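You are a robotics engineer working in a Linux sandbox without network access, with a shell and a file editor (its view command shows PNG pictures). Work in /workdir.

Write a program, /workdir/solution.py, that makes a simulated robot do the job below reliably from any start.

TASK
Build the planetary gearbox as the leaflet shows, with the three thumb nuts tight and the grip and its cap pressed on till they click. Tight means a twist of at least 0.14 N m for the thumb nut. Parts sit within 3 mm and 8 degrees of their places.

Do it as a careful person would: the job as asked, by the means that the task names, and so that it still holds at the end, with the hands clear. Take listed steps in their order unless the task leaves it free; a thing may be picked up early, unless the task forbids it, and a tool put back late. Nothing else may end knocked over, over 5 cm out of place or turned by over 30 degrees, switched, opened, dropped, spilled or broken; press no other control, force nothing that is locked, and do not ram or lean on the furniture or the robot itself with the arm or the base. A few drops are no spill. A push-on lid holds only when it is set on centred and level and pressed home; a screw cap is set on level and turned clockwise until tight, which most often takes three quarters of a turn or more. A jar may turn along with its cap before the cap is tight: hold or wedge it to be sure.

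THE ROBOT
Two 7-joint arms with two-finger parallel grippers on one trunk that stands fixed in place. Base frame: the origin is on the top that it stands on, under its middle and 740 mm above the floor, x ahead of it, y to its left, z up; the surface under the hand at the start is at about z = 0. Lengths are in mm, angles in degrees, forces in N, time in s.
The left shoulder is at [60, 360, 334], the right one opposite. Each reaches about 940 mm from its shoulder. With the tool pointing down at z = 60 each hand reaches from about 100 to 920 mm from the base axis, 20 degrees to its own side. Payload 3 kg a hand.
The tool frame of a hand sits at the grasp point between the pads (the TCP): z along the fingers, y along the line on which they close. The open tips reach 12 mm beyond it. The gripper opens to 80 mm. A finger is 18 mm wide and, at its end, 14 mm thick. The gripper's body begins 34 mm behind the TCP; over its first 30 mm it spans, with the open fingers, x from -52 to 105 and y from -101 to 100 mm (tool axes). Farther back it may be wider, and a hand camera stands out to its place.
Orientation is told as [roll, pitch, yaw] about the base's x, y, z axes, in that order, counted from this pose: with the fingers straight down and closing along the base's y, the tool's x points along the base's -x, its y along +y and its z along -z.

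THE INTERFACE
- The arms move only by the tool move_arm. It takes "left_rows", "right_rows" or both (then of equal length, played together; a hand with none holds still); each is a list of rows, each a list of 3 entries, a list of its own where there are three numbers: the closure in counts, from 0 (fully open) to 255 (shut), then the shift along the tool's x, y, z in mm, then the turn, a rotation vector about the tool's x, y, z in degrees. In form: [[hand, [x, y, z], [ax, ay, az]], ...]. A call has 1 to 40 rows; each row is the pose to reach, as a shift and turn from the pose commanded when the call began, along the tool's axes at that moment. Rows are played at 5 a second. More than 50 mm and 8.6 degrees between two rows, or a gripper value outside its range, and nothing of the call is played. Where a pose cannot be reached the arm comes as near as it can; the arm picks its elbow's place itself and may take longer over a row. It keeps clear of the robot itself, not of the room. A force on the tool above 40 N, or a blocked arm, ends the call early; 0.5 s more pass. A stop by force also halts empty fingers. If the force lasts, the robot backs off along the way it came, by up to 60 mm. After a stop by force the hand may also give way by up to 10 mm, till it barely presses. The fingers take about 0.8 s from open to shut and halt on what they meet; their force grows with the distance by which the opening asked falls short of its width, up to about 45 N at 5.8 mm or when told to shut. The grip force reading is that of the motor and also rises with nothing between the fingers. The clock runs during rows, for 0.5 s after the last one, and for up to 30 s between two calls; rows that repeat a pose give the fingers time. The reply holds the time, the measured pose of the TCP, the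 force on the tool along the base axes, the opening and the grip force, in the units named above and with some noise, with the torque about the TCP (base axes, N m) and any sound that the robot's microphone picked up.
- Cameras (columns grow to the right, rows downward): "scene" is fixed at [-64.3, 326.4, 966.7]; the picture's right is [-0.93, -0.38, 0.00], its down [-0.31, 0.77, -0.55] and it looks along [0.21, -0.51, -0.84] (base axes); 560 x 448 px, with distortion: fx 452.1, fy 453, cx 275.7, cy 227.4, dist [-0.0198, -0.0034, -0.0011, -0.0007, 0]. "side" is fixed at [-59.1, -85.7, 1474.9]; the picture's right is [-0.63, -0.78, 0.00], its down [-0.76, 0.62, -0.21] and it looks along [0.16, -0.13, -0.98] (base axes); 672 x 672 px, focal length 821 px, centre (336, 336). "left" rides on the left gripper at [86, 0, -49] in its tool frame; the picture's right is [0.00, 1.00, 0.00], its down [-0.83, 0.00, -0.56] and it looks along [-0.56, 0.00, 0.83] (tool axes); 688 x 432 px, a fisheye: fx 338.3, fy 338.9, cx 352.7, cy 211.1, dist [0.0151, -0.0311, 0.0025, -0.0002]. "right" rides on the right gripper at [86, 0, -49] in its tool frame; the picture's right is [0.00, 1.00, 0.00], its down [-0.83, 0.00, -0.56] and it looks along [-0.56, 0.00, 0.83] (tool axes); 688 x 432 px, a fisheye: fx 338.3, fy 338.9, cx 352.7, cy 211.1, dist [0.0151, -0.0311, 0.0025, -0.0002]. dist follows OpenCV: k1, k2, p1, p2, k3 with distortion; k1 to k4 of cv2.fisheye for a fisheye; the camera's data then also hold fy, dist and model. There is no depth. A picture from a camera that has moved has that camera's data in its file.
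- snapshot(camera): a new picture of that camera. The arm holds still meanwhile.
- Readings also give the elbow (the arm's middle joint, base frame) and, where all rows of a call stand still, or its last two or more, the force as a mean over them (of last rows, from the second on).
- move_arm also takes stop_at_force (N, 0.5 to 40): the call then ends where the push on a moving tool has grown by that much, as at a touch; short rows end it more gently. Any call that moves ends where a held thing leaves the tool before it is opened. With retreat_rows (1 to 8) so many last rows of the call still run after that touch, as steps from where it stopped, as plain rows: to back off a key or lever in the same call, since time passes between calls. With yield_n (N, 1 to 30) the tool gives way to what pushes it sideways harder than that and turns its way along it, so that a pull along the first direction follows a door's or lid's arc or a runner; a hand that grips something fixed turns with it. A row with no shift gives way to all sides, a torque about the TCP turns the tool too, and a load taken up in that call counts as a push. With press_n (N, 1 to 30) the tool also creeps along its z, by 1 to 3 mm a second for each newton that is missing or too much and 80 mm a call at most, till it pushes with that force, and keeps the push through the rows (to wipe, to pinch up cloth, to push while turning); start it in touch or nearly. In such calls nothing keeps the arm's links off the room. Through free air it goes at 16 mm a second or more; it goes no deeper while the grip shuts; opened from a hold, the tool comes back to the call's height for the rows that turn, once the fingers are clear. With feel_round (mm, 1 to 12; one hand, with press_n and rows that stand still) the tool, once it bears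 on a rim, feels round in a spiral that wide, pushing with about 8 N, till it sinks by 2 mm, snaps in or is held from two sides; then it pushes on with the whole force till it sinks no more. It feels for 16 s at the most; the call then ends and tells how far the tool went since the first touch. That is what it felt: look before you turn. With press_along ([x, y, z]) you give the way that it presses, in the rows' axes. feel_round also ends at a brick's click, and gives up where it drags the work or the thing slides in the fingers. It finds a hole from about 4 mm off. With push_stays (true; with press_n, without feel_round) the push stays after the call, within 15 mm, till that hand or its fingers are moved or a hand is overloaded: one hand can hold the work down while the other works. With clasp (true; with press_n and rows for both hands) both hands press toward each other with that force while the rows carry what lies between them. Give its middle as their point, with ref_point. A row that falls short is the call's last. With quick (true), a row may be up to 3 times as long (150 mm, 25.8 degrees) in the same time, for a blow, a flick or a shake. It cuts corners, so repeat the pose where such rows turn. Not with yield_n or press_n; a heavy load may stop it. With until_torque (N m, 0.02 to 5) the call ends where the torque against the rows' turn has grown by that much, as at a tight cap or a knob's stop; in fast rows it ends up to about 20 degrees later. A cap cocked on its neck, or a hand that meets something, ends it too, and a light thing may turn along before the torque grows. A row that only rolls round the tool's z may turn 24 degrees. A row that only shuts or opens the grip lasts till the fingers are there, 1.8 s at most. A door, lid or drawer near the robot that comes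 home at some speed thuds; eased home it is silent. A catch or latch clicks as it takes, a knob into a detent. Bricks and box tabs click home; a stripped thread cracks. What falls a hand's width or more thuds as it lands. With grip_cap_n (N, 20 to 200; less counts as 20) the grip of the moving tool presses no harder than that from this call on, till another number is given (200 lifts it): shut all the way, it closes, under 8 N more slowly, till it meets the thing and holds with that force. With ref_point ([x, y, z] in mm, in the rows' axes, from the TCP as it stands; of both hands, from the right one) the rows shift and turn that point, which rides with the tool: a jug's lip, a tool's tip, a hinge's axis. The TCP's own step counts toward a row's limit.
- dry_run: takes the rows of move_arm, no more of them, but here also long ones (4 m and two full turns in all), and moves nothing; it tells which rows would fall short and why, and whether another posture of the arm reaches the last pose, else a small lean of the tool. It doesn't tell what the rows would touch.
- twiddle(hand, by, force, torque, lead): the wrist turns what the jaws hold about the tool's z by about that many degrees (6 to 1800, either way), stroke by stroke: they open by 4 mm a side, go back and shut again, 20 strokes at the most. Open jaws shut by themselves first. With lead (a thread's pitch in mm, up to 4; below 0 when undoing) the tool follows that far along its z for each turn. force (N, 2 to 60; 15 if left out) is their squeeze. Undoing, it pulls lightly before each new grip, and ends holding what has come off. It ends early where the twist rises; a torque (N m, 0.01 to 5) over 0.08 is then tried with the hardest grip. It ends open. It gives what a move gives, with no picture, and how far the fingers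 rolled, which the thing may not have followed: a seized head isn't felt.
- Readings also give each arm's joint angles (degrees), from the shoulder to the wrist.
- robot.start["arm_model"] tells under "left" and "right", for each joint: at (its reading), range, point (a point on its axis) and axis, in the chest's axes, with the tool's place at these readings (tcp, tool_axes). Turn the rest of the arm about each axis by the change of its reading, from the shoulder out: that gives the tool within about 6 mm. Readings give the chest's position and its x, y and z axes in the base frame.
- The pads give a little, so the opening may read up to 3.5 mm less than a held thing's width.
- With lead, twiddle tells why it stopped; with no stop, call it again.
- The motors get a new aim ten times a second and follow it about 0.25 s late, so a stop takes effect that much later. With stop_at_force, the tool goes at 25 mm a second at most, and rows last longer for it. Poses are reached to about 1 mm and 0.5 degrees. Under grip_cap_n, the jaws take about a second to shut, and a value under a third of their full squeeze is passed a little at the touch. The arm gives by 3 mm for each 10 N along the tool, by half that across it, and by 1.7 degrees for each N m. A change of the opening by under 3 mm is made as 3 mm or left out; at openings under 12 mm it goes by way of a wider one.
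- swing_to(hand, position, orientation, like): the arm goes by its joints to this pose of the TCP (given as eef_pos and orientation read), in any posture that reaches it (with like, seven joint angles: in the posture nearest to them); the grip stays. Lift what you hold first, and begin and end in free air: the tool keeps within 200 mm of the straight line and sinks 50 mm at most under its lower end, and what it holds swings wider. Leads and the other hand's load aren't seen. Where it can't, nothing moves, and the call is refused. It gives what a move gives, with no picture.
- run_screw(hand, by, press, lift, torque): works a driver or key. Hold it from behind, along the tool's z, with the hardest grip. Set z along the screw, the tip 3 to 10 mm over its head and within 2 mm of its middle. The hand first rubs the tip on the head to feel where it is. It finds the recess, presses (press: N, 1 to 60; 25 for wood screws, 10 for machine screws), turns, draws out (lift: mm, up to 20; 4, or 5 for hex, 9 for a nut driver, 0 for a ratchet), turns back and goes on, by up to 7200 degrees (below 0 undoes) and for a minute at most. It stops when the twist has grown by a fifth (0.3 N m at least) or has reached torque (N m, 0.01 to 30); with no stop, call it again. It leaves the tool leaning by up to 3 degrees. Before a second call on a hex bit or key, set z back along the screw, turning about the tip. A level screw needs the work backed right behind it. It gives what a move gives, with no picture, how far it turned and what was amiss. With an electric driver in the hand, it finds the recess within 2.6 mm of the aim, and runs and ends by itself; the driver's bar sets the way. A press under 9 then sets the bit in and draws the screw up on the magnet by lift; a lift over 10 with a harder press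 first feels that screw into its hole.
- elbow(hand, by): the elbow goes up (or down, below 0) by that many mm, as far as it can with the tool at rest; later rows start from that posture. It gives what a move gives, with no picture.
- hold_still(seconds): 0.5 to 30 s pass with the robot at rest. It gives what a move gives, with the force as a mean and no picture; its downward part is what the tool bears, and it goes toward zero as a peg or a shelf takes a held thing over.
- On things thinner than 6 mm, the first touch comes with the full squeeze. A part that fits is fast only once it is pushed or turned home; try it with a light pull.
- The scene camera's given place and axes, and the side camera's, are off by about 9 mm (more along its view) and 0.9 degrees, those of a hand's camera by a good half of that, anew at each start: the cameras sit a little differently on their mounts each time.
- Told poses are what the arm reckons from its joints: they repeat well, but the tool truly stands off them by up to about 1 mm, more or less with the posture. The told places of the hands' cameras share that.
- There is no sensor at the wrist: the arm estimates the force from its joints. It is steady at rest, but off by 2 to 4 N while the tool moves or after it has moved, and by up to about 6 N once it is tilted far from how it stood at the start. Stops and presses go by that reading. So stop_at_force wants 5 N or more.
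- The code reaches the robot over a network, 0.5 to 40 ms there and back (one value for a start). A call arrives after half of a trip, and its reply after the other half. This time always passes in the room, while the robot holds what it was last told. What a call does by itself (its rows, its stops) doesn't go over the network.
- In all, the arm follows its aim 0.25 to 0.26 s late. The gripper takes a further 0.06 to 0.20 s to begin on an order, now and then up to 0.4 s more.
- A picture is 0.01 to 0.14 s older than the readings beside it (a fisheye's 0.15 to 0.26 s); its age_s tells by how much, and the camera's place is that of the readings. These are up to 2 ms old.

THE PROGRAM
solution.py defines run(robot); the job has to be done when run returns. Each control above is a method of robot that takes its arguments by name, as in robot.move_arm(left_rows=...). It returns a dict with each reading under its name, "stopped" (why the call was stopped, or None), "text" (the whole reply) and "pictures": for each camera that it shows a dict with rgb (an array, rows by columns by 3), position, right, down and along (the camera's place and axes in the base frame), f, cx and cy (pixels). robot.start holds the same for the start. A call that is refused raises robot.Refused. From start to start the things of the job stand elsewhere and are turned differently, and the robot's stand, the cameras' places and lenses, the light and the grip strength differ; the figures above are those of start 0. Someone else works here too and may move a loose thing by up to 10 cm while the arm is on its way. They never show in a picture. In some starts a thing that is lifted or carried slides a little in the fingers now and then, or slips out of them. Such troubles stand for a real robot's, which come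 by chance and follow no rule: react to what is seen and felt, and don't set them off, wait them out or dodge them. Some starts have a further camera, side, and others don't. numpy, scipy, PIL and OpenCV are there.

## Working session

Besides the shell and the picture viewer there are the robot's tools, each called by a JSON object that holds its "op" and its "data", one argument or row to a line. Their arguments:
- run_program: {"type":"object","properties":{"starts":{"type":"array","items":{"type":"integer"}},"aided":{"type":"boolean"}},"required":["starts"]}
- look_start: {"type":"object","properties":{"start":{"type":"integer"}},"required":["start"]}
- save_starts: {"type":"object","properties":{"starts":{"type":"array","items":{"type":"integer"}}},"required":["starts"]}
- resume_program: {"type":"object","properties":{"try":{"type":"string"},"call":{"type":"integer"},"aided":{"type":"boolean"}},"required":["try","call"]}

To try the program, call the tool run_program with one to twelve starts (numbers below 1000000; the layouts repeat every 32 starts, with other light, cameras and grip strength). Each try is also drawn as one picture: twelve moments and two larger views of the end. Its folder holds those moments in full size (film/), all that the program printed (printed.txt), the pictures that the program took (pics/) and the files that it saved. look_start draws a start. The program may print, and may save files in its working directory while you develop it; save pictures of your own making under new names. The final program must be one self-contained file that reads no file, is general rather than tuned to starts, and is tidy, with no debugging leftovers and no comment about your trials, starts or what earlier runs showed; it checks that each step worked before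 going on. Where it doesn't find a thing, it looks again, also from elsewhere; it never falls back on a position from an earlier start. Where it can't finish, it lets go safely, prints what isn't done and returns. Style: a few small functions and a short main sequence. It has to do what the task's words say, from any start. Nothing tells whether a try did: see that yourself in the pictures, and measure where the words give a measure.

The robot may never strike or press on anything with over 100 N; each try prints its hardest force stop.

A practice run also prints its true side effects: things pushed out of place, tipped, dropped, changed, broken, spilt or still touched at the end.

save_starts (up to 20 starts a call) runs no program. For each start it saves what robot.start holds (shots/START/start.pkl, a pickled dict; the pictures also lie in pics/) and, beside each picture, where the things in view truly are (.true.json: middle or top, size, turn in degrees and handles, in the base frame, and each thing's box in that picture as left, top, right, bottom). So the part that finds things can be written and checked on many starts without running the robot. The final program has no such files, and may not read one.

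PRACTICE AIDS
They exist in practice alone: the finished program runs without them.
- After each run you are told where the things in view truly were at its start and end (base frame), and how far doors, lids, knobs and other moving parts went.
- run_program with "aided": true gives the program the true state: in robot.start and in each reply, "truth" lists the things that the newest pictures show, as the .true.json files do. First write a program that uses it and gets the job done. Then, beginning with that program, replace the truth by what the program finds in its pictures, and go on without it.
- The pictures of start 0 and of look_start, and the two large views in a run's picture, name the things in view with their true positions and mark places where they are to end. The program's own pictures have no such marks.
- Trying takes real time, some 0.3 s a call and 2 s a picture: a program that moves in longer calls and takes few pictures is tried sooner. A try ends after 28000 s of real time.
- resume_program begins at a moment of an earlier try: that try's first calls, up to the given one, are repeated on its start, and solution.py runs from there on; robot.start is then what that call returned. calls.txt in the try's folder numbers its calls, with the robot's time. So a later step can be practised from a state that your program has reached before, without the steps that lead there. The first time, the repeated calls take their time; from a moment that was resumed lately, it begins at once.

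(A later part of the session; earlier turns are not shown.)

```bash
cd /workdir/dev; cat s3_arm.py s4_sight.py
```

```text
# ---------------------------------------------------------------- one arm

HAND = np.vstack([chain((0, -77, -59), (0, 77, -59), 25, 7), chain((0, -75, -78), (0, 75, -78), 27, 5),
                  chain((-36, -8, -54), (-36, 8, -54), 18, 2), chain((-36, 0, -80), (0, 0, -115), 22, 2),
                  chain((40, 0, -85), (72, 0, -62), 10, 3), (94, 0, -60, 17), chain((0, 0, -245), (0, 0, -135), 47, 4)])
NO_LOAD = np.zeros((0, 4))
PARKED = np.array([0, -25, 0, 95, 0, 110, 0], float)
EASY = np.array([0, 10, 0, 130, 0, 40, 0], float)
POSTURES = [(swivel, 15 + 0.4 * abs(swivel), -swivel, 130, 0, 45) for swivel in (0, 25, -25, 55, -55, 85, -85)] \
    + [(10, 20, 0, 158, 148, 0), (-10, 20, 0, 158, -148, 0)]  # these two turn the wrist over, to reach near the arm's foot


def fingers(opening):
    pads = [chain((x, side * (opening / 2 + 7), 5), (x, side * (opening / 2 + 7), -8), 7, 2)
            for x in (-3, 3) for side in (-1, 1)]
    knees = [chain((0, side * (opening / 2 + 13), -19), (0, side * (opening / 2 + 17), -29), 11, 2) for side in (-1, 1)]
    return np.vstack(pads + knees)


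def hand_zone(opening):
    """The hand as the robot itself reckons it, to keep it off its own body."""
    return np.vstack([chain((0, -72, -58), (0, 72, -58), 32, 7), (85, 0, -70, 24.5), (-18, 0, -54, 36.5),
                      chain((0, -opening / 2 - 8, 2), (0, opening / 2 + 8, 2), 15, 2), chain((0, 0, -247), (0, 0, -135), 37, 4)])


def raised(tools, lift):
    """The tool's poses that much higher; a leaning tool also draws back along its fingers at first."""
    result = np.array(tools)
    result[..., :3, 3] += lift * UP - min(lift, 32) * result[..., :3, 2] * [1, 1, 0]
    return result


def tightness(gaps):
    """The cost of having only these gaps."""
    return 7 * (np.maximum(1 - gaps / AMPLE_GAPS, 0) ** 2).sum(0) + 2 * np.maximum(3 - gaps[2], 0)


class Kinematics:
    """The joints of one arm, and balls round its links."""

    def __init__(self, start, side):
        model, chest = start["arm_model"][side], np.array(start["chest position"])
        self.zero = np.array(model["at"])
        self.low, self.high = np.array(model["range"]).T
        self.points = point = np.array(model["point"]) + chest
        self.axes = axis = np.array(model["axis"]) / length(np.array(model["axis"]))[:, None]
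        self.tool = frame(np.array(model["tcp"]) + chest)
        self.tool[:3, :3] = Rotation.from_matrix(np.transpose(model["tool_axes"])).as_matrix()
        self.shoulder = point[0]
        forearm = axis[4] * np.sign(axis[4] @ (point[3] - point[4]))
        self.body = {0: chain(point[0] - 68 * axis[1], point[0] + 68 * axis[1], 60, 3),
                     1: chain(0.6 * point[0] + 0.4 * point[2], 0.15 * point[0] + 0.85 * point[2], 58, 3),
                     2: chain(point[3] - 55 * axis[3], point[3] + 55 * axis[3], 57, 3),
                     4: np.vstack([chain(point[4] + 300 * forearm, point[4] + 200 * forearm, 57, 3),
                                   chain(point[4] + 140 * forearm + 60 * axis[5], point[4] + 75 * axis[5], 48, 4),
                                   (*point[4], 50)])}

    def motions(self, postures):
        """How each link is carried away from the model's posture: an array [posture, joint, 4, 4]."""
        angles = np.radians(np.atleast_2d(postures) - self.zero)[..., None, None]
        cross = np.cross(np.eye(3), self.axes[:, None])
        turns = np.eye(3) + np.sin(angles) * cross + (1 - np.cos(angles)) * (cross @ cross)
        result = np.zeros(turns.shape[:2] + (4, 4))
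        result[..., :3, :3] = turns
        result[..., :3, 3] = self.points - np.einsum("njab,jb->nja", turns, self.points)
        result[..., 3, 3] = 1
        for joint in range(1, 7):
            result[:, joint] = result[:, joint - 1] @ result[:, joint]
        return result

    def tools(self, postures):
        return self.motions(postures)[:, 6] @ self.tool

    def links(self, postures):
        """Three balls each round the shoulder, upper arm and elbow, then those of the forearm: [posture, ball, 4]."""
        motions = self.motions(postures)
        return np.concatenate([placed(balls, motions[:, joint]) for joint, balls in self.body.items()], 1)

    def slack(self, postures):
        return np.minimum(postures - self.low, self.high - postures)

    def strain(self, postures):
        """Grows near the joints' limits and in twisted postures."""
        cramped = np.maximum([20, 20, 20, 14, 20, 25, 30] - self.slack(postures), 0) / 9
        return (cramped ** 2).sum(1) + (((postures - EASY) / [200, 120, 70, 400, 60, 200, 150]) ** 2).sum(1)

    def seeds(self, goal):
        """Postures of several kinds that point the arm toward the goal."""
        heading, yaw = self.axes[0, 2] * bearing_of(np.array([goal[:3, 3] - self.shoulder, -goal[:3, 0]]))
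        return [[heading + first, *middle, wrap(heading + first + middle[1] - middle[3] - yaw + 45) - 45]
                for first, *middle in POSTURES]

    def solve(self, goals, seeds):
        """Postures near the seeds for these tool poses, and whether each gets there."""
        postures = np.array(seeds, float)
        for _ in range(30):
            motions = self.motions(postures)
            tools = motions[:, 6] @ self.tool
            turn = Rotation.from_matrix(goals[:, :3, :3] @ tools[:, :3, :3].transpose(0, 2, 1)).as_rotvec()
            miss = np.c_[goals[:, :3, 3] - tools[:, :3, 3], 200 * turn]
            axes = np.einsum("njab,jb->nja", motions[..., :3, :3], self.axes)
            points = np.einsum("njab,jb->nja", motions[..., :3, :3], self.points) + motions[..., :3, 3]
            rates = np.concatenate([np.cross(axes, tools[:, None, :3, 3] - points), 200 * axes], -1)
            rates *= np.where(self.slack(postures) < 2.01, 0.2, 1.0)[..., None]
            normal = rates.transpose(0, 2, 1) @ rates + 30 * np.eye(6)
            step = np.degrees(rates @ np.linalg.solve(normal, miss[..., None]))[..., 0]
            step *= np.minimum(1, 25 / (np.abs(step).max(1, keepdims=True) + 1e-9))
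            postures = np.clip(postures + step, self.low + 2, self.high - 2)
        return postures, length(miss) < 0.3


class Arm(Kinematics):
    """Plans and makes the moves of one arm."""

    def __init__(self, robot, side, room):
        super().__init__(robot.start, side)
        self.robot, self.side, self.room = robot, side, room
        self.other = None
        self.reading = robot.start
        self.aim, self.closure = self.pose, 0      # what was last commanded
        self.hover = self.pose[2, 3]               # the height at which the last swing ended
        self.held = None                           # the part in the fingers, placed in the tool's frame
        self.mount, self.base = MOUNT, None        # the camera on the hand, and the base as this arm reckons it
        self.shunned, self.sounds = [], ""         # postures that did not work out, and what was heard
        self.random = np.random.default_rng(0)

    # ---- readings

    def sensed(self, name):
        return np.array(self.reading[f"{self.side}_{name}"], float)

    @property
    def posture(self):
        return self.sensed("joint angles")

    @property
    def opening(self):
        return float(self.sensed("grip_width"))

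    @property
    def pose(self):
        return tool_pose(self.sensed("eef_pos"), *self.sensed("orientation")[::-1])

    @property
    def has_lost(self):
        return self.held is not None and self.opening < 3

    @property
    def is_parked(self):
        return np.abs(self.posture - PARKED).max() < 10

    # ---- planning

    def hand_gaps(self, tools, opening, load=NO_LOAD):
        """The hand's three least gaps at each of these poses."""
        balls = placed(np.vstack([HAND, fingers(opening), load]), tools)
        return np.array([self.room.furniture_gaps(balls).min(1), self.room.table_gaps(balls).min(1),
                         ball_gaps(placed(hand_zone(opening), tools), self.room.zones).min(1)])

    def gaps(self, postures, opening, other_posture=PARKED, load=NO_LOAD):
        """The whole arm's three least gaps in each of these postures."""
        tools, links = self.tools(postures), self.links(postures)
        balls = np.concatenate([links, placed(HAND, tools)], 1)
        other = np.vstack([self.other.links(other_posture)[0], placed(HAND, self.other.tools(other_posture))[0]])
        own = length(balls[:, 14:, None, :3] - links[:, None, :6, :3]) - balls[:, 14:, None, 3] - links[:, None, :6, 3]
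        robot = [ball_gaps(balls, other).min(1) - 14, ball_gaps(links[:, 6:], self.room.zones).min(1), own.min((1, 2))]
        return np.minimum(self.hand_gaps(tools, opening, load), [
            self.room.furniture_gaps(links).min(1), self.room.table_gaps(links[:, 6:]).min(1), np.min(robot, 0)])

    def options(self, goals, opening=80, lift=0, costs=0.0):
        """Ways to stand at the goals while the other arm is parked, the best first:
        (cost, number of the goal, posture that much above it)."""
        goals, costs = np.array(goals), np.broadcast_to(costs, len(goals))
        gaps = self.hand_gaps(goals, opening)
        numbers = np.argsort(costs + tightness(gaps))
        numbers = numbers[(gaps[:, numbers] > LEAST_GAPS).all(0)][:300]
        if not len(numbers):
            return []
        for height in {min(lift, 15), min(lift, 32), min(lift, 50)}:
            gaps[:, numbers] = np.minimum(gaps[:, numbers], self.hand_gaps(raised(goals[numbers], height), opening))
        seeds = np.concatenate([self.seeds(goal) for goal in goals[numbers]])
        numbers = np.repeat(numbers, len(POSTURES))
        postures, reached = self.solve(goals[numbers], seeds)
        if not reached.any():
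            return []
        numbers, postures = numbers[reached], postures[reached]
        above, fine = self.solve(raised(goals[numbers], lift), postures)
        gaps = np.min([gaps[:, numbers], self.gaps(postures, opening), self.gaps(above, opening)], 0)
        fine &= (gaps > LEAST_GAPS).all(0)
        cost = costs[numbers] + np.maximum(self.strain(postures), self.strain(above)) + tightness(gaps) \
            + length(above - self.posture) / 300 + self.misgivings(above)
        return [(cost[k], numbers[k], above[k]) for k in np.argsort(cost) if fine[k]]

    def misgivings(self, postures):
        """A cost for being near a posture that did not work out, and for having the tool just as it was then."""
        tools = self.tools(postures)
        return sum(10 * (np.abs(postures - shunned).max(1) < 8) + 5 * (mismatch(tools, self.tools(shunned)) < 2)
                   for shunned in self.shunned)

    def is_free(self, stops, step=3):
        """Whether the way of the joints through these postures is clear; near its ends it may be as tight as they are."""
        postures = np.vstack([np.linspace(a, b, int(np.abs(b - a).max() / step) + 3) for a, b in zip(stops, stops[1:])])
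        load = self.held.balls() + (0, 0, 0, self.held.kind.radius / 3) if self.held else NO_LOAD
        gaps = self.gaps(postures, self.opening, self.other.posture, load)
        tips = self.tools(postures)[:, :3, 3]
        need = np.minimum(*(gaps[:, [k]] - 2 + 0.1 * length(tips - tips[k]) for k in (0, -1)))
        return (gaps >= np.minimum(need, TRAVEL_GAPS)).all()

    def byways(self, start, end, count=150):
        """Random ways between two postures by two more: with the tool near the straight line,
        with the joints moving one after another, or with the arm drawn in."""
        spread, ends = np.linspace(0, 1, count)[:, None, None], np.array([start, end])
        shares = np.clip(self.random.uniform([[-0.3], [0.5]], [[0.5], [1.3]], (count, 2, 1)), 0, 1)
        between, (here, there) = (start + shares * (end - start)).reshape(-1, 7), self.tools(ends)[:, :3, 3]
        goals = self.tools(between)
        goals[:, :3, 3] = np.vstack(here + shares * (there - here) + (0.3 + spread) * self.random.normal(80 * UP, 50, (count, 2, 3)))
        straight = self.solve(goals, between)[0].reshape(count, 2, 7)
        staggered = start + np.sort(np.clip(self.random.uniform(-1, 2, (count, 2, 7)), 0, 1), 1) * (end - start)
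        drawn_in = ends + (PARKED - ends) * [0, 1, 1, 1, 1, 1, 0] * self.random.uniform(0.03, 0.1 + spread, (count, 2, 1))
        drawn_in += spread * self.random.normal(0, 30, (count, 2, 7))
        return np.array([[start, *pair, end] for pair in np.clip([*straight, *staggered, *drawn_in], self.low + 2, self.high - 2)])

    def route(self, end):
        """Postures to go through on a clear way to the given one; a short way for the tool, so that parts are carried low."""
        if self.is_free([self.posture, end]):
            return [end]
        for _ in range(3):
            ways = self.byways(self.posture, end)
            postures = np.linspace(ways[:, :-1], ways[:, 1:], 5, axis=2)
            tips = self.tools(postures.reshape(-1, 7))[:, :3, 3].reshape(len(ways), -1, 3)
            for way in ways[np.argsort(length(np.diff(tips, axis=1)).sum(1))]:
                if self.is_free(way, 15) and self.is_free(way):
                    return way[1:]
        raise Trouble(f"the {self.side} arm has no clear way")

    # ---- moves

    def call(self, control, **arguments):
        """Runs one of the robot's controls; returns why it stopped early, if it did."""
        self.reading = getattr(self.robot, control)(**arguments)
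        self.sounds += self.reading.get("heard") or ""
        return self.reading["stopped"]

    def rows(self, poses):
        changes = np.linalg.inv(self.aim) @ np.array(poses)
        turns = Rotation.from_matrix(changes[:, :3, :3]).as_rotvec(degrees=True)
        rows = [[self.closure, change[:3, 3].tolist(), turn.tolist()] for change, turn in zip(changes, turns)]
        return {f"{self.side}_rows": rows}

    def poses_to(self, goal, step):
        change = np.linalg.inv(self.aim) @ goal
        shift, turn = change[:3, 3], Rotation.from_matrix(change[:3, :3]).as_rotvec(degrees=True)
        count = int(min(max(length(shift) / step, length(turn) / 8), 39)) + 1
        return [self.aim @ frame(share * shift, share * turn) for share in np.arange(1, count + 1) / count]

    def follow(self, poses, **options):
        stopped = self.call("move_arm", **self.rows(poses), **options)
        self.aim = self.pose if stopped else poses[-1]
        return stopped

    def check_arrival(self):
        """Raises Trouble if the last move was stopped or fell short."""
        if self.reading["stopped"] or mismatch(self.pose, self.aim) > 4:
            self.aim = self.pose
            raise Trouble(self.reading["stopped"] or f"the {self.side} arm fell short")

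    def go(self, goal, step=40.0, **options):
        """Goes straight to a pose, in rows of that length."""
        self.follow(self.poses_to(goal, step), **options)
        self.check_arrival()

    def retreat(self):
        """Goes up to the height from which it came down, or as near to that as it reaches."""
< truncated lines 274-355 >
..._still", seconds=0.5)
        picture = self.robot.snapshot(camera=self.side)["pictures"][self.side]
        return View(picture, self.pose, self.mount, self.opening)


# ---------------------------------------------------------------- pictures

def ramp(values, none, full):
    return np.clip((values - none) / (full - none), 0, 1)


HUES = {  # how much a pixel looks like each colour, from its redness, blueness and brightness against the wood's
    "teal": lambda red, blue, light: ramp(red, -0.25, -0.75),
    "red": lambda red, blue, light: ramp(red, 0.1, 0.5) * ramp(blue + 0.4 * red, -0.05, 0.1),
    "pink": lambda red, blue, light: ramp(blue, 0.1, 0.2) * np.maximum(
        ramp(red, -0.14, 0.16), ramp((red + 0.15) * light, 0.015, 0.06) * ramp(light, 1.5, 1.2)),
    "yellow": lambda red, blue, light: ramp(blue, -0.1, -0.45) * ramp(red + 0.25 * blue, 0.2, 0.1),
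    "orange": lambda red, blue, light: ramp(red, 0.1, 0.35) * ramp(blue + 0.4 * red, 0.15, 0.0),
    "white": lambda red, blue, light: ramp(blue, 0.06, 0.2) * ramp(abs(red + 0.14), 0.25, 0.15) * ramp(light, 0.4, 0.55),
    "grey": lambda red, blue, light: ndimage.grey_closing(np.maximum(ramp(blue, 0.05, 0.2), ramp(red, 0.08, 0.25)), 5),
    "steel": lambda red, blue, light: ramp(light, 0.35, 0.75) * ramp(blue, 0.05, 0.15),
    "black": lambda red, blue, light: ramp(light - np.clip(blue, 0, 0.25), 0.55, 0.3) * ramp(abs(red + 0.05), 0.4, 0.3),
}


def pick(image, pixels):
    """An image's values at these places (column, row); zero outside it."""
    places = pixels.reshape(-1, pixels.shape[-2], 2).astype(np.float32)
    return cv2.remap(image, places, None, cv2.INTER_LINEAR).reshape(pixels.shape[:-1] + image.shape[2:])


def hand_solids(opening):
    """The fingers and the gripper's body, as its camera sees them."""
    half = opening / 2
    knee = block((-11, 11), (half + 11, half + 27), [-27])
    finger = [block((-10, 10), (half - 1, half + 15), (-11, 11)),
              np.vstack([block((-10, 10), (half + 2, half + 15), [-9]), knee]),
              np.vstack([knee, block((-13, 13), (half + 5, half + 30), [-38])])]
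    body = [block((-20, 20), (y, y + 25), (-60, -34)) for y in range(-100, 100, 25)]
    return finger + [solid * [1, -1, 1] for solid in finger] + body


class View:
    """A picture from a hand camera, with the tool's pose and the camera's mount."""

    def __init__(self, picture, tool, mount, opening):
        self.tool, self.mount = tool, mount
        self.focus = np.array([picture["f"], picture["fy"]])
        self.centre = np.array([picture["cx"], picture["cy"]])
        self.lens = np.r_[picture["dist"][::-1], 1]
        self.rgb = cv2.GaussianBlur(picture["rgb"].astype(np.float32), (0, 0), 0.7) + 4
        green = self.rgb[..., 1]
        red, blue = np.log(self.rgb[..., 0] / green), np.log(self.rgb[..., 2] / green)
        self.wood = (abs(red - 0.24) < 0.16) & (abs(blue + 0.42) < 0.25)
        wood = ndimage.binary_erosion(self.wood & (green > 50), iterations=3)
        if wood.sum() < 500:
            raise Trouble("the picture does not show the table")
        self.tones = red - np.median(red[wood]), blue - np.median(blue[wood]), green / np.median(green[wood])
        self.hues = {}
        rows, columns = np.indices(green.shape)
        in_lens = np.hypot(columns - self.centre[0], rows - self.centre[1]) < 1.02 * self.focus[0]
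        self.clear = (in_lens * (1 - self.cover(hand_solids(opening), tool))).astype(np.float32)

    def hue(self, name):
        if name not in self.hues:
            self.hues[name] = HUES[name](*self.tones).astype(np.float32) * self.clear
        return self.hues[name]

    def without(self, parts):
        """The same view, less what these parts fill."""
        view = copy.copy(self)
        view.hues = {}
        for part in parts:
            view.clear = view.clear * (1 - cv2.dilate(self.cover(part.kind.solids, part.pose), np.ones((5, 5))))
        return view

    def wood_round(self, place, radius):
        """Whether bare table shows round a place."""
        return pick(self.wood.astype(np.float32), self.project(place + polar(radius, np.arange(0, 360, 15)))).mean() > 0.5

    def project(self, points, nudge=np.eye(4)):
        local = carry(np.linalg.inv(self.tool @ self.mount @ nudge), points)
        aside = length(local[..., :2]) + 1e-9
        angle = np.minimum(np.arctan2(aside, local[..., 2]), 1.5)
        return local[..., :2] * (angle * np.polyval(self.lens, angle ** 2) / aside)[..., None] * self.focus + self.centre

    def cover(self, solids, pose):
        """The pixels that these convex solids fill."""
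        image = np.zeros(self.rgb.shape[:2], np.uint8)
        for solid in solids:
            corners = np.round(16 * self.project(carry(pose, solid))).astype(np.int32)
            cv2.fillConvexPoly(image, cv2.convexHull(corners), 1, shift=4)
        return image


def contrast(inside, margin):
    """A filter that takes the mean round a shape from the mean in it."""
    band = cv2.dilate(inside, cv2.getStructuringElement(cv2.MORPH_ELLIPSE, (2 * margin + 1,) * 2)) - inside
    return (inside / max(inside.sum(), 1) - band / max(band.sum(), 1)).astype(np.float32)


def spots(view, kind, grid):
    """Places on a level grid where the picture may show such a part, the likeliest first."""
    step = length(grid[1, 0] - grid[0, 0])
    plan = pick(view.hue(kind.hue), view.project(grid + kind.waist * UP))
    size = int(kind.radius / step) + 6
    inside = np.zeros((2 * size + 1,) * 2, np.uint8)
    cv2.circle(inside, (size, size), round(kind.blob[1] / step), 1, -1)
    if kind.blob[0]:
        cv2.circle(inside, (size, size), int(kind.blob[0] / step), 0, -1)
    score = cv2.filter2D(plan, -1, contrast(inside, 4), borderType=cv2.BORDER_CONSTANT)
    peaks = (score == ndimage.maximum_filter(score, int(kind.radius / step) + 3)) & (score > 0.12)
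    return grid[peaks][np.argsort(-score[peaks])]


def align(view, kind, pose, reach):
    """Slides the model by up to that many mm, and turns it, till it covers its colour best: (contrast, pose)."""
    middle = carry(pose, kind.waist * UP)
    rates = (view.project(middle + np.eye(3)[:2]) - view.project(middle)).T
    pad = int(reach * length(rates).max()) + 2
    image = cv2.copyMakeBorder(view.hue(kind.hue) + 0.3 * (1 - view.clear), *[pad] * 4, cv2.BORDER_CONSTANT, value=0.3)
    best = (-1, pose)
    for yaw in np.linspace(0, kind.period, kind.trials, endpoint=False):
        turned = pose @ frame(rotvec=yaw * UP)
        template = contrast(view.cover(kind.solids, turned), 3)
        x, y, width, height = cv2.boundingRect((template != 0).astype(np.uint8))
        if width:
            scores = cv2.matchTemplate(image[y:y + height + 2 * pad, x:x + width + 2 * pad],
                                       template[y:y + height, x:x + width], cv2.TM_CCORR)
            _, score, _, place = cv2.minMaxLoc(scores)
            shift = np.linalg.lstsq(rates, np.subtract(place, pad), rcond=0.05)[0]
            best = max(best, (score, frame([*shift, 0]) @ turned), key=lambda found: found[0])
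    return best


def outline(view, solids, pose):
    """Points on the silhouette of convex solids, in their own frame, and the way out of it in the picture."""
    points, normals = [], []
    for solid in solids:
        corners = view.project(carry(pose, solid))
        order = cv2.convexHull(corners.astype(np.float32), returnPoints=False)[:, 0]
        sides = corners[np.roll(order, -1)] - corners[order]
        ends = np.r_[0, np.cumsum(length(sides))]
        side, share = np.divmod(np.interp(np.arange(0, ends[-1], 2), ends, np.arange(len(ends))), 1)
        side = side.astype(int) % len(order)
        points.append(solid[order[side]] * (1 - share[:, None]) + solid[np.roll(order, -1)[side]] * share[:, None])
        normals.append(sides[side, ::-1] * [1, -1] / length(sides[side])[:, None])
    points, normals = np.vstack(points), np.vstack(normals)
    beyond = view.project(carry(pose, points))[:, None] + normals[:, None] * [[2], [3.5]]
    outer = pick(view.cover(solids, pose).astype(np.float32), beyond).max(1) < 0.6
    return points[outer], normals[outer]


def find_edges(view, kind, pose, reach):
    """The points of the model's outline near which its colour ends, with those edges and their normals.

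    Also counts the points that are in sight and those that lie right on an edge.
    """
    points, normals = outline(view, kind.solids, pose)
    if not len(points):
        return points, normals, normals, np.zeros(2)
    pixels = view.project(carry(pose, points))
    steps = np.arange(-reach - 2, reach + 2.1, 0.5)
    probes = pixels[:, None] + steps[:, None] * normals[:, None]
    likeness, colour, clear = (pick(image, probes) for image in (view.hue(kind.hue), view.rgb, view.clear))
    clear = np.minimum(clear[:, :-8], clear[:, 8:]) > 0.9
    fall = (likeness[:, :-8] - likeness[:, 8:]) * clear
    slope = length(colour[:, 3:-5] - colour[:, 5:-3]) * ramp(fall, 0.1, 0.6) * (1 - 0.5 * (steps[4:-4] / reach) ** 2)
    best = slope.argmax(1)
    weights = (slope * (abs(np.arange(slope.shape[1]) - best[:, None]) < 3)) ** 3 + 1e-12
    offsets = weights @ steps[4:-4] / weights.sum(1)
    seen = clear[:, clear.shape[1] // 2]
    good = seen & (fall[np.arange(len(best)), best] > 0.25)
    counts = np.array([seen.sum(), (good & (abs(offsets) < 1.3)).sum()])
    return points[good], (pixels + offsets[:, None] * normals)[good], normals[good], counts


def fit(views, kind, pose, slack, reaches=(5, 3, 2), pivot=None, mount_slack=None):
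    """Moves the model till its outline lies on the pictures' edges; returns the pose and the share that does.

    The slack tells how freely it shifts and turns in the pivot's axes; with mount_slack the camera's mount gives too.
    """
    pivot = pose if pivot is None else pivot
    slack = np.r_[slack, np.zeros(6) if mount_slack is None else mount_slack]
    free, change = slack > 0, np.zeros(12)

    def moved(values):
        change[free] = values
        return pivot @ frame(change[:3], change[3:6]) @ np.linalg.inv(pivot) @ pose, frame(change[6:9], change[9:])

    def misses(values):
        trial, nudge = moved(values)
        pixels = np.concatenate([((view.project(carry(trial, points), np.linalg.inv(nudged) @ nudge) - edges) * normals).sum(1)
                                 for view, (points, edges, normals, _) in zip(views, found)])
        return np.r_[pixels / (1 + pixels ** 2) ** 0.25, values / slack[free]]  # far edges count for less

    current, nudged = moved(change[free])
    for reach in reaches:
        found = [find_edges(view, kind, current, reach) for view in views]
        current, nudge = moved(least_squares(misses, change[free], max_nfev=10).x)
        for view in views:
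            view.mount = view.mount @ np.linalg.inv(nudged) @ nudge
        nudged = nudge
    counts = np.array([find_edges(view, kind, current, 2)[3] for view in views])
    return current, counts[:, 1] / np.maximum(counts[:, 0], 25)


def table_grid(centre, half_depth, half_width):
    x, y = np.meshgrid(np.arange(-half_depth, half_depth, 2.0), np.arange(-half_width, half_width, 2.0), indexing="ij")
    return np.stack([x + centre[0], y + centre[1], 0 * x], -1)


def locate(view, kind, guess, reach=8.0, rise=0.0):
    """The upright part near this guess, with a score from 0 to 1."""
    strength, pose = align(view, kind, guess, reach)
    if strength < 0.2:
        return Part(kind, pose, 0.0)
    pose, shares = fit([view], kind, pose, [10, 10, rise, 0, 0, 5 * (kind.trials > 1)], (4, 2))
    return Part(kind, pose, shares[0] * min(1.0, 0.35 + strength))


def patch(view, kind, point):
    """The pixels (column, row) of the patch of a kind's colour that lies most plainly about a point on the table."""
    labels, _ = ndimage.label(view.hue(kind.hue) > 0.5)
    near = view.cover([drum((kind.radius + 10, 0), (kind.radius + 10, 50))], frame([*point[:2], 0]))
    inside, sizes = (np.bincount(values, minlength=labels.max() + 2)[1:] for values in (labels[near > 0], labels.ravel()))
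    return np.argwhere(labels == np.argmax(inside ** 3 / (sizes + 1) ** 2) + 1)[:, ::-1]


def rough_pose(views, kind, point):
    """The pose in which the model reaches as far as its colour does, in all directions of all pictures."""
    def misses(values):
        corners = carry(frame(values[:3], values[3:]), np.vstack(kind.solids) - kind.waist * UP)
        return np.concatenate([(view.project(corners) @ ways).max(0) - reach for view, reach in zip(views, reaches)])

    ways = polar(1, np.arange(0, 360, 15))[:, :2].T
    reaches = [(patch(view, kind, point) @ ways).max(0, initial=-999) for view in views]
    turns = Rotation.random(16, random_state=0).as_rotvec(degrees=True)
    best = min((least_squares(misses, [*point[:2], 15, *turn], loss="soft_l1", max_nfev=40) for turn in [UP, *turns]),
               key=lambda result: result.cost).x
    return frame(best[:3], best[3:]) @ frame(-kind.waist * UP)


def examine(views, kind, point):
    """The part near a point, in whatever way it lies; of ways that look alike, one that rests flat on the table."""
    rough, flip = rough_pose(views, kind, point), about(kind.waist * UP, (180, 0, 0))
    x, y, _ = carry(rough, kind.waist * UP)
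    level = frame((x, y, 0), bearing_of(rough[:3, 0]) * UP)
    guesses = [(rough, 1), (rough @ flip, 1), (frame((kind.height - 2 * kind.waist) * UP) @ level @ flip, 0)] \
        + [(frame(rest * UP) @ level, 0) for rest in kind.rests]
    found = []
    for guess, free in guesses:
        for spin in (0, 1 / 3, -1 / 3)[:kind.trials if kind not in (BEARING, RACE, RING) or guess[2, 2] > -0.1 else 0]:
            pose = guess @ frame(rotvec=spin * min(kind.period, 30) * UP)
            pose, shares = fit(views, kind, pose, [5, 5, 5 * free, 10 * free, 10 * free, 10], (8, 5, 3, 2),
                               pose @ frame(kind.waist * UP))
            part = Part(kind, pose, shares.mean(), askew=bool(free or pose[2, 2] < 0))
            found.append((part.score - free * 0.04 * min(2 + abs(part.heights.min()), 5), part))
    return max(found, key=lambda entry: entry[0])[1]


def find_leaflet(views):
    """The pose of the leaflet's front edge, where white paper begins over its whole width; None if it doesn't show."""
    best = (0.45, None)
    for yaw in np.arange(-10, 11):
        pose = frame((520, 0, 0), yaw * UP)
        grid = carry(pose, table_grid((0, 0), 140, 560))
        pixels = [view.project(grid) for view in views]
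        white = sum(pick(view.hue("white"), at) for view, at in zip(views, pixels))
        seen = sum(pick(view.clear, at) for view, at in zip(views, pixels))
        strips = cv2.blur(white / np.maximum(seen, 0.5), (LEAFLET_WIDTH // 2, 3))
        _, score, _, (column, row) = cv2.minMaxLoc(strips[4:] - strips[:-4])
        if score > best[0]:
            best = (score, frame(grid[row + 2, column], yaw * UP))
    return best[1]
```

```bash
cd /workdir/dev; sed -n 270,359p s3_arm.py
```

```text
        self.check_arrival()

    def retreat(self):
        """Goes up to the height from which it came down, or as near to that as it reaches."""
        rise = self.hover - self.aim[2, 3]
        if rise > 3:
            if self.follow([raised(self.aim, lift) for lift in np.linspace(0, rise, int(rise / 15) + 2)[1:]]):
                raise Trouble(self.reading["stopped"])
            with contextlib.suppress(Trouble):
                self.check_arrival()
            self.hover = self.aim[2, 3]

    def feel(self, goal, step, force):
        """Goes toward a pose till it meets something; returns whether it did."""
        stopped = self.follow(self.poses_to(goal, step), stop_at_force=force)
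        if self.has_lost:
            raise Trouble(f"the {self.held.kind.name} has left the fingers")
        return bool(stopped)

    def way_down(self, goal, lift=0):
        """Poses from the hand's height down to a goal, or to that much above it."""
        top = max(self.aim[2, 3] - goal[2, 3], lift)
        lifts = np.linspace(top, lift, int((top - lift) / 15) + 2)
        return self.poses_to(raised(goal, top), 15) + [raised(goal, height) for height in lifts[1:]]

    def can_follow(self, poses):
        return "fall short" not in self.robot.dry_run(**self.rows(poses))["text"]

    def hop(self, posture):
        """Goes to a near posture by the joints or, where the robot refuses that, by rows along the same way."""
        goal = self.tools(posture)[0]
        angles = Rotation.from_matrix(goal[:3, :3] * [-1, 1, -1]).as_euler("xyz", degrees=True)
        try:
            self.call("swing_to", hand=self.side, position=goal[:3, 3].tolist(), orientation=angles.tolist(),
                      like=posture.tolist())
            self.aim = goal
        except self.robot.Refused:
            poses = self.tools(np.linspace(self.posture, posture, 41)[1:])
            if not self.can_follow(poses):
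                raise Trouble(f"the {self.side} arm can't take that way") from None
            self.follow(poses)
        self.hover = self.pose[2, 3]
        self.check_arrival()

    def swing(self, end):
        """Goes to a posture through free air, with the other arm parked."""
        if not self.other.is_parked and end is not PARKED:
            self.other.swing(PARKED)
        for stop in self.route(end):
            start = self.posture
            for posture in np.linspace(start, stop, int(np.abs(stop - start).max() / 70) + 2)[1:]:
                self.hop(posture)

    def try_above(self, goal, posture):
        """Swings to a posture above a goal; tells whether it got there and could go on down."""
        try:
            self.swing(posture)
            if self.can_follow(self.way_down(goal)):
                return True
        except Trouble:
            if self.has_lost:
                raise
        self.shunned.append(posture)
        if self.reading["stopped"]:
            raise Trouble(self.reading["stopped"])
        return False

    def go_above(self, goals, opening=80, lift=0, costs=0.0):
        """Swings to the handiest of these poses, or that much above it, and returns its number."""
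        for _ in range(6):
            for _, number, posture in self.options(goals, opening, lift, costs)[:1]:
                if self.try_above(goals[number], posture):
                    return number
        raise Trouble(f"the {self.side} arm can't get there")

    def grip(self, opening):
        self.closure = int(round(255 * (1 - opening / 80)))
        self.follow([self.aim] * 3)

    def let_go(self, opening):
        self.held = None
        self.grip(opening)
        self.retreat()

    def look(self):
        self.call("hold_still", seconds=0.5)
        picture = self.robot.snapshot(camera=self.side)["pictures"][self.side]
        return View(picture, self.pose, self.mount, self.opening)
```

```bash
cd /workdir/dev; cat s5_bench.py
```

```text
# ---------------------------------------------------------------- the table and what lies on it

LUGS = polar(94, [45, 135, 225, 315])
LUG_CORNERS = polar(98, np.add.outer([41, 49], [0, 90, 180, 270]).ravel(), 4)
CALIBRATION = [  # the hand's turn and lean, and its place over the base
    (0, 0, (-40, 0, 220)), (0, 0, (0, 50, 110)), (40, 22, (0, 0, 120)), (85, 0, (0, 0, 100)), (20, 0, (0, -50, 110)),
    (-40, 0, (0, 0, 100)), (-85, 22, (0, 0, 120)), (-105, 0, (-40, 0, 220)), (-145, 0, (0, 0, 100))]
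OUTLOOKS = [  # for the right hand, mirrored for the left: the eye, what it looks at, the yaw
    ((350, -230, 420), (350, -230, 0), 0), ((190, 70, 380), (140, 90, 0), 15), ((280, -540, 400), (220, -540, 0), -45),
    ((470, -150, 330), (470, -150, 0), 30), ((430, -450, 330), (430, -450, 0), -30), ((250, -130, 280), (150, -130, 0), 60),
    ((130, -640, 330), (60, -540, 0), -80), ((330, -340, 260), (230, -340, 0), 0)]
SIGHTS = np.array([(yaw, rise) for yaw in range(0, 360, 30) for rise in (56, 80, 105)])  # for looking at one spot


def turned(pose, period):
    """The poses in which a part looks just the same."""
    return np.array([pose @ frame(rotvec=yaw * UP) for yaw in np.arange(0, 360, period)])


class Bench:
    """Knows the two arms, the base, the loose parts and the parts that are built in."""

    def __init__(self, robot):
        self.room = Room([Kinematics(robot.start, side).shoulder for side in ("right", "left")])
        self.arms = [Arm(robot, side, self.room) for side in ("right", "left")]
        self.arms[0].other, self.arms[1].other = self.arms[::-1]
        self.base = None
        self.loose, self.built, self.pegs = [], [], []
        self.stray = None            # a part that was let go or lost and not seen since, where it was last
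        self.builder = self.arms[0]  # the arm that gets best at the seat in hand
        self.vain_hunts = 0

    def built_parts(self):
        return [Part(seat.kind, self.base @ seat.pose) for seat in self.built]

    def parts(self):
        return self.loose + self.built_parts()

    # ---- obstacles

    def mind(self, but=None, building=False):
        """Tells the room what stands on the table, but for one part; when building, the base's plate doesn't count."""
        drums = [(*place, *size) for place in self.pegs for size in ((24, 6), (4, 20))]
        drums += [drum for part in self.parts() if part is not but for drum in part.drums()]
        drums += [(*post[:2], 4, 60) for post in carry(self.base, POSTS)]
        if not building:
            drums += [(*self.base[:2, 3], 86, 15)] + [(*lug[:2], 13, 7) for lug in carry(self.base, LUGS)]
        self.room.drums = np.array(drums)

    def on_table(self, place):
        """Whether a place is on the table, off the leaflet and the robot."""
        return (-70 < place[0] < CLUTTER_FROM + 20 and abs(place[1] - self.base[1, 3]) < 650
                and self.room.leaflet_gaps(np.r_[place, 0]) > 0 and drum_gaps(np.r_[place, 0, 0], self.room.feet) > 0)

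    def lies_free(self, place):
        return self.on_table(place) and length(place - self.base[:2, 3]) > 88

    # ---- looking

    def whole_table(self):
        return table_grid((300, self.base[1, 3]), 380, 660)

    def plain(self, view, kind):
        """The view less the known parts of that kind's colour."""
        return view.without([part for part in self.parts() if part.kind.hue == kind.hue or kind is RACE])

    def off_base(self, view, kind):
        """The view less the base, for a kind that has its colour."""
        return view.without([Part(BASE, self.base)]) if kind in (CAP, RACE) else view

    def rest_of(self, view, kind):
        """The view less all known things that could be mixed up with a loose part of that kind."""
        return self.off_base(self.plain(view, kind), kind)

    def candidates(self, view, kind, grid):
        """The loose parts of a kind that a picture shows; a bearing lies on its holder or on the bare table."""
        for rest in kind.rests:
            places = [place for place in spots(view, kind, grid + rest * UP) if self.lies_free(place[:2])
                      and (len(kind.rests) == 1 or view.wood_round(place + 3 * UP, 16) == (rest == 0))]
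            for place in places[:COUNTS[kind] + 4]:
                part = locate(view, kind, frame(place))
                part.distance = length(view.tool[:3, 3] - place)
                if part.score > 0.62 and part.distance < 650:
                    yield part

    def notice(self, view, centre=None, reach=150, kinds=COUNTS):
        """Notes the loose parts that a picture shows round a place, or anywhere, and returns them."""
        grid = self.whole_table() if centre is None else table_grid(centre, reach, reach)
        view, noticed = view.without(self.built_parts()), []
        for kind in kinds:
            noticed += [part for part in self.candidates(self.off_base(view, kind), kind, grid)
                        if not any(overlap(part, other) for other in noticed + self.loose)]
        for part in noticed:
            same = [other for other in self.loose if other.kind is part.kind and length(other.place - part.place) < 18]
            if all(part.distance < other.distance + 60 or part.distance < 200 for other in same):
                self.loose = [other for other in self.loose if other not in same] + [part]
            if part.pose[2, 3] > 10 and all(length(peg - part.place) > 18 for peg in self.pegs):
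                self.pegs.append(part.place)
        self.mind()
        return [part for part in noticed if part in self.loose]

    def missing(self):
        return [kind for kind, count in COUNTS.items() if sum(part.kind is kind for part in self.loose + self.built) < count]

    def outlook(self, arm, number):
        """A picture of the table from high up, or None where the arm can't take it."""
        eye, target, yaw = OUTLOOKS[number]
        side = np.array([1, 1 if arm.side == "right" else -1, 1])
        eye, target = eye * side, target * side
        eye[1] = min(eye[1], self.room.wall - 230)
        try:
            arm.go_above([viewing_pose(eye, target, side[1] * yaw + turn) for turn in (0, 15, -15)])
            return arm.look()
        except Trouble:
            return None

    def find_base(self):
        for number in (0, 3, 1, 5):
            for arm in self.arms:
                view = self.outlook(arm, number)
                places = spots(view, PLATE, table_grid((340, 0), 220, 420)) if view else []
                for base in (locate(view, PLATE, frame(place), 25, 10) for place in places[:3]):
                    if base.score > 0.6:
                        self.base = frame([*base.place, 0])
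                        self.room.wall = base.place[1] + 850
                        return self.mind()
        raise Trouble("the base is not to be seen")

    def calibrate(self, arm):
        """Finds how the camera sits on the hand, and the base as this arm reckons, from pictures all round the base."""
        heading, views = bearing_of(self.base[:3, 3] - arm.shoulder), []
        for turn, lean, offset in CALIBRATION:
            goals = [frame(self.base[:3, 3], (heading + turn + more) * UP) @ frame(rotvec=(0, lean, 0)) @ tool_pose(offset)
                     for more in (0, -12, 12)]
            if arm.options(goals):
                arm.go_above(goals)
                views.append(arm.look())
        pose, _ = fit(views, PLATE, self.base, [20, 20, 3, 0, 0, 0], (40, 20, 10, 5), mount_slack=[8, 8, 8, 1, 1, 1])
        pose = max(turned(pose, 1), key=lambda base: sum(
            pick(view.hue("steel"), view.project(carry(base, POSTS + 57 * UP))).sum()
            + pick(view.hue("black"), view.project(carry(base, LUG_CORNERS))).sum() for view in views))
        pose, shares = fit(views, BASE, pose, [20, 20, 3, 0, 0, 3], (6, 3, 2), mount_slack=[8, 8, 8, 1, 1, 1])
        if len(views) < 5 or np.median(shares) < 0.7:
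            raise Trouble(f"the {arm.side} camera's pictures of the base don't agree")
        arm.mount = views[0].mount
        arm.base = self.base = pose
        self.mind()

    def survey(self):
        """Finds the base, the leaflet and the parts."""
        for arm in self.arms:
            arm.go(frame((-30, 0, 70)) @ arm.aim)
            arm.swing(PARKED)
        self.find_base()
        views = []
        for arm in self.arms:
            self.calibrate(arm)
            views += [view for view in (self.outlook(arm, number) for number in (1, 0, 2)) if view]
        leaflet = find_leaflet(views)
        if leaflet is not None:
            self.room.leaflet, self.room.leaflet_reach = leaflet, LEAFLET_WIDTH / 2 + 15
        for view in views:
            self.notice(view)
        for arm in self.arms:
            for number in range(3, len(OUTLOOKS)):
                view = self.outlook(arm, number) if self.missing() else None
                if view:
                    self.notice(view, kinds=self.missing())

    def close_ups(self, arms, point, distance=150, costs=0.0):
        """Yields pictures of a point from three sides, taken by the handiest of these arms."""
        def effort(arm):
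            least = {number: cost for cost, number, _ in arm.options(goals, arm.opening, 0, costs)[::-1]}
            return sum(sorted([*least.values(), 99, 99, 99])[:3])

        yaws, rises = SIGHTS.T
        eyes = distance * polar(-np.cos(np.radians(rises)), yaws, np.sin(np.radians(rises)))
        goals, costs = [viewing_pose(point + eye, point, yaw) for eye, yaw in zip(eyes, yaws)], costs + rises / 6
        self.mind()
        arm = min(arms, key=effort)
        for _ in range(3):
            number = arm.go_above(goals, arm.opening, 0, costs)
            yield arm.look()
            costs = costs + 20 * (length(eyes - eyes[number]) < 0.7 * distance)

    def lookouts(self, last):
        """Yields pictures of the table, first round the place where a part was last."""
        with contextlib.suppress(Trouble):
            yield from self.close_ups(self.arms, np.r_[last, 0], 280)
        yield from filter(None, (self.outlook(arm, number) for arm in self.arms for number in range(len(OUTLOOKS))))

    def clues(self, view, kind):
        """The likeliest points of the table, near the camera, at which a picture shows a kind's colour."""
        points = spots(self.rest_of(view, kind), kind, self.whole_table())
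        return [point for point in points if self.on_table(point[:2]) and length(point - view.tool[:3, 3]) < 550][:5]

    def inspect(self, looks, point):
        """Looks closely at a point for a part that has one of these looks; notes it and tells whether it is there."""
        views = list(self.close_ups(self.arms, point + 25 * UP))
        for look in looks:
            part = examine([self.rest_of(view, look) for view in views], look, point)
            if part.score > 0.7 and length(carry(part.pose, look.waist * UP) - point) < 45 + look.radius:
                self.loose.append(Part(looks[0], part.pose, part.score, askew=part.askew or not self.lies_free(part.place)))
                return True
        return False

    def hunt(self, kind, last):
        """Looks for a part that may lie anywhere and any way up, by inspecting the spots of its colour."""
        looks, tried = [BEARING, RACE] if kind is BEARING else [kind], []
        for view in self.lookouts(last):
            points = [point for look in looks for point in self.clues(view, look)]
            for point in sorted(points, key=lambda point: length(point[:2] - last))[:1 + len(looks)]:
                if all(length(point - other) > 25 for other in tried):
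                    tried.append(point)
                    with contextlib.suppress(Trouble):
                        if self.inspect(looks, point):
                            return
        self.vain_hunts += 1

    def find(self, kind):
        """The loose parts of a kind, or only the one that is askew; looks for a stray one first."""
        if self.stray or all(part.kind is not kind for part in self.loose):
            last, self.stray = self.stray.place if self.stray else self.base[:2, 3], None
            self.hunt(kind, last)
        parts = [part for part in self.loose if part.kind is kind]
        if not parts:
            raise Trouble(f"no {kind.name} is to be seen")
        return [part for part in parts if part.askew] or parts

    def park(self):
        for arm in self.arms:
            if not arm.is_parked:
                arm.swing(PARKED)


def overlap(part, other):
    """Whether a part would lie within a thing of the same look: a nut in the sun gear, a cap in a bearing's shadow."""
    gap = length(part.place - other.place)
    return (part.kind, other.kind) in ((NUT, SUN), (CAP, BEARING), (BEARING, GRIP)) and gap < 30
```

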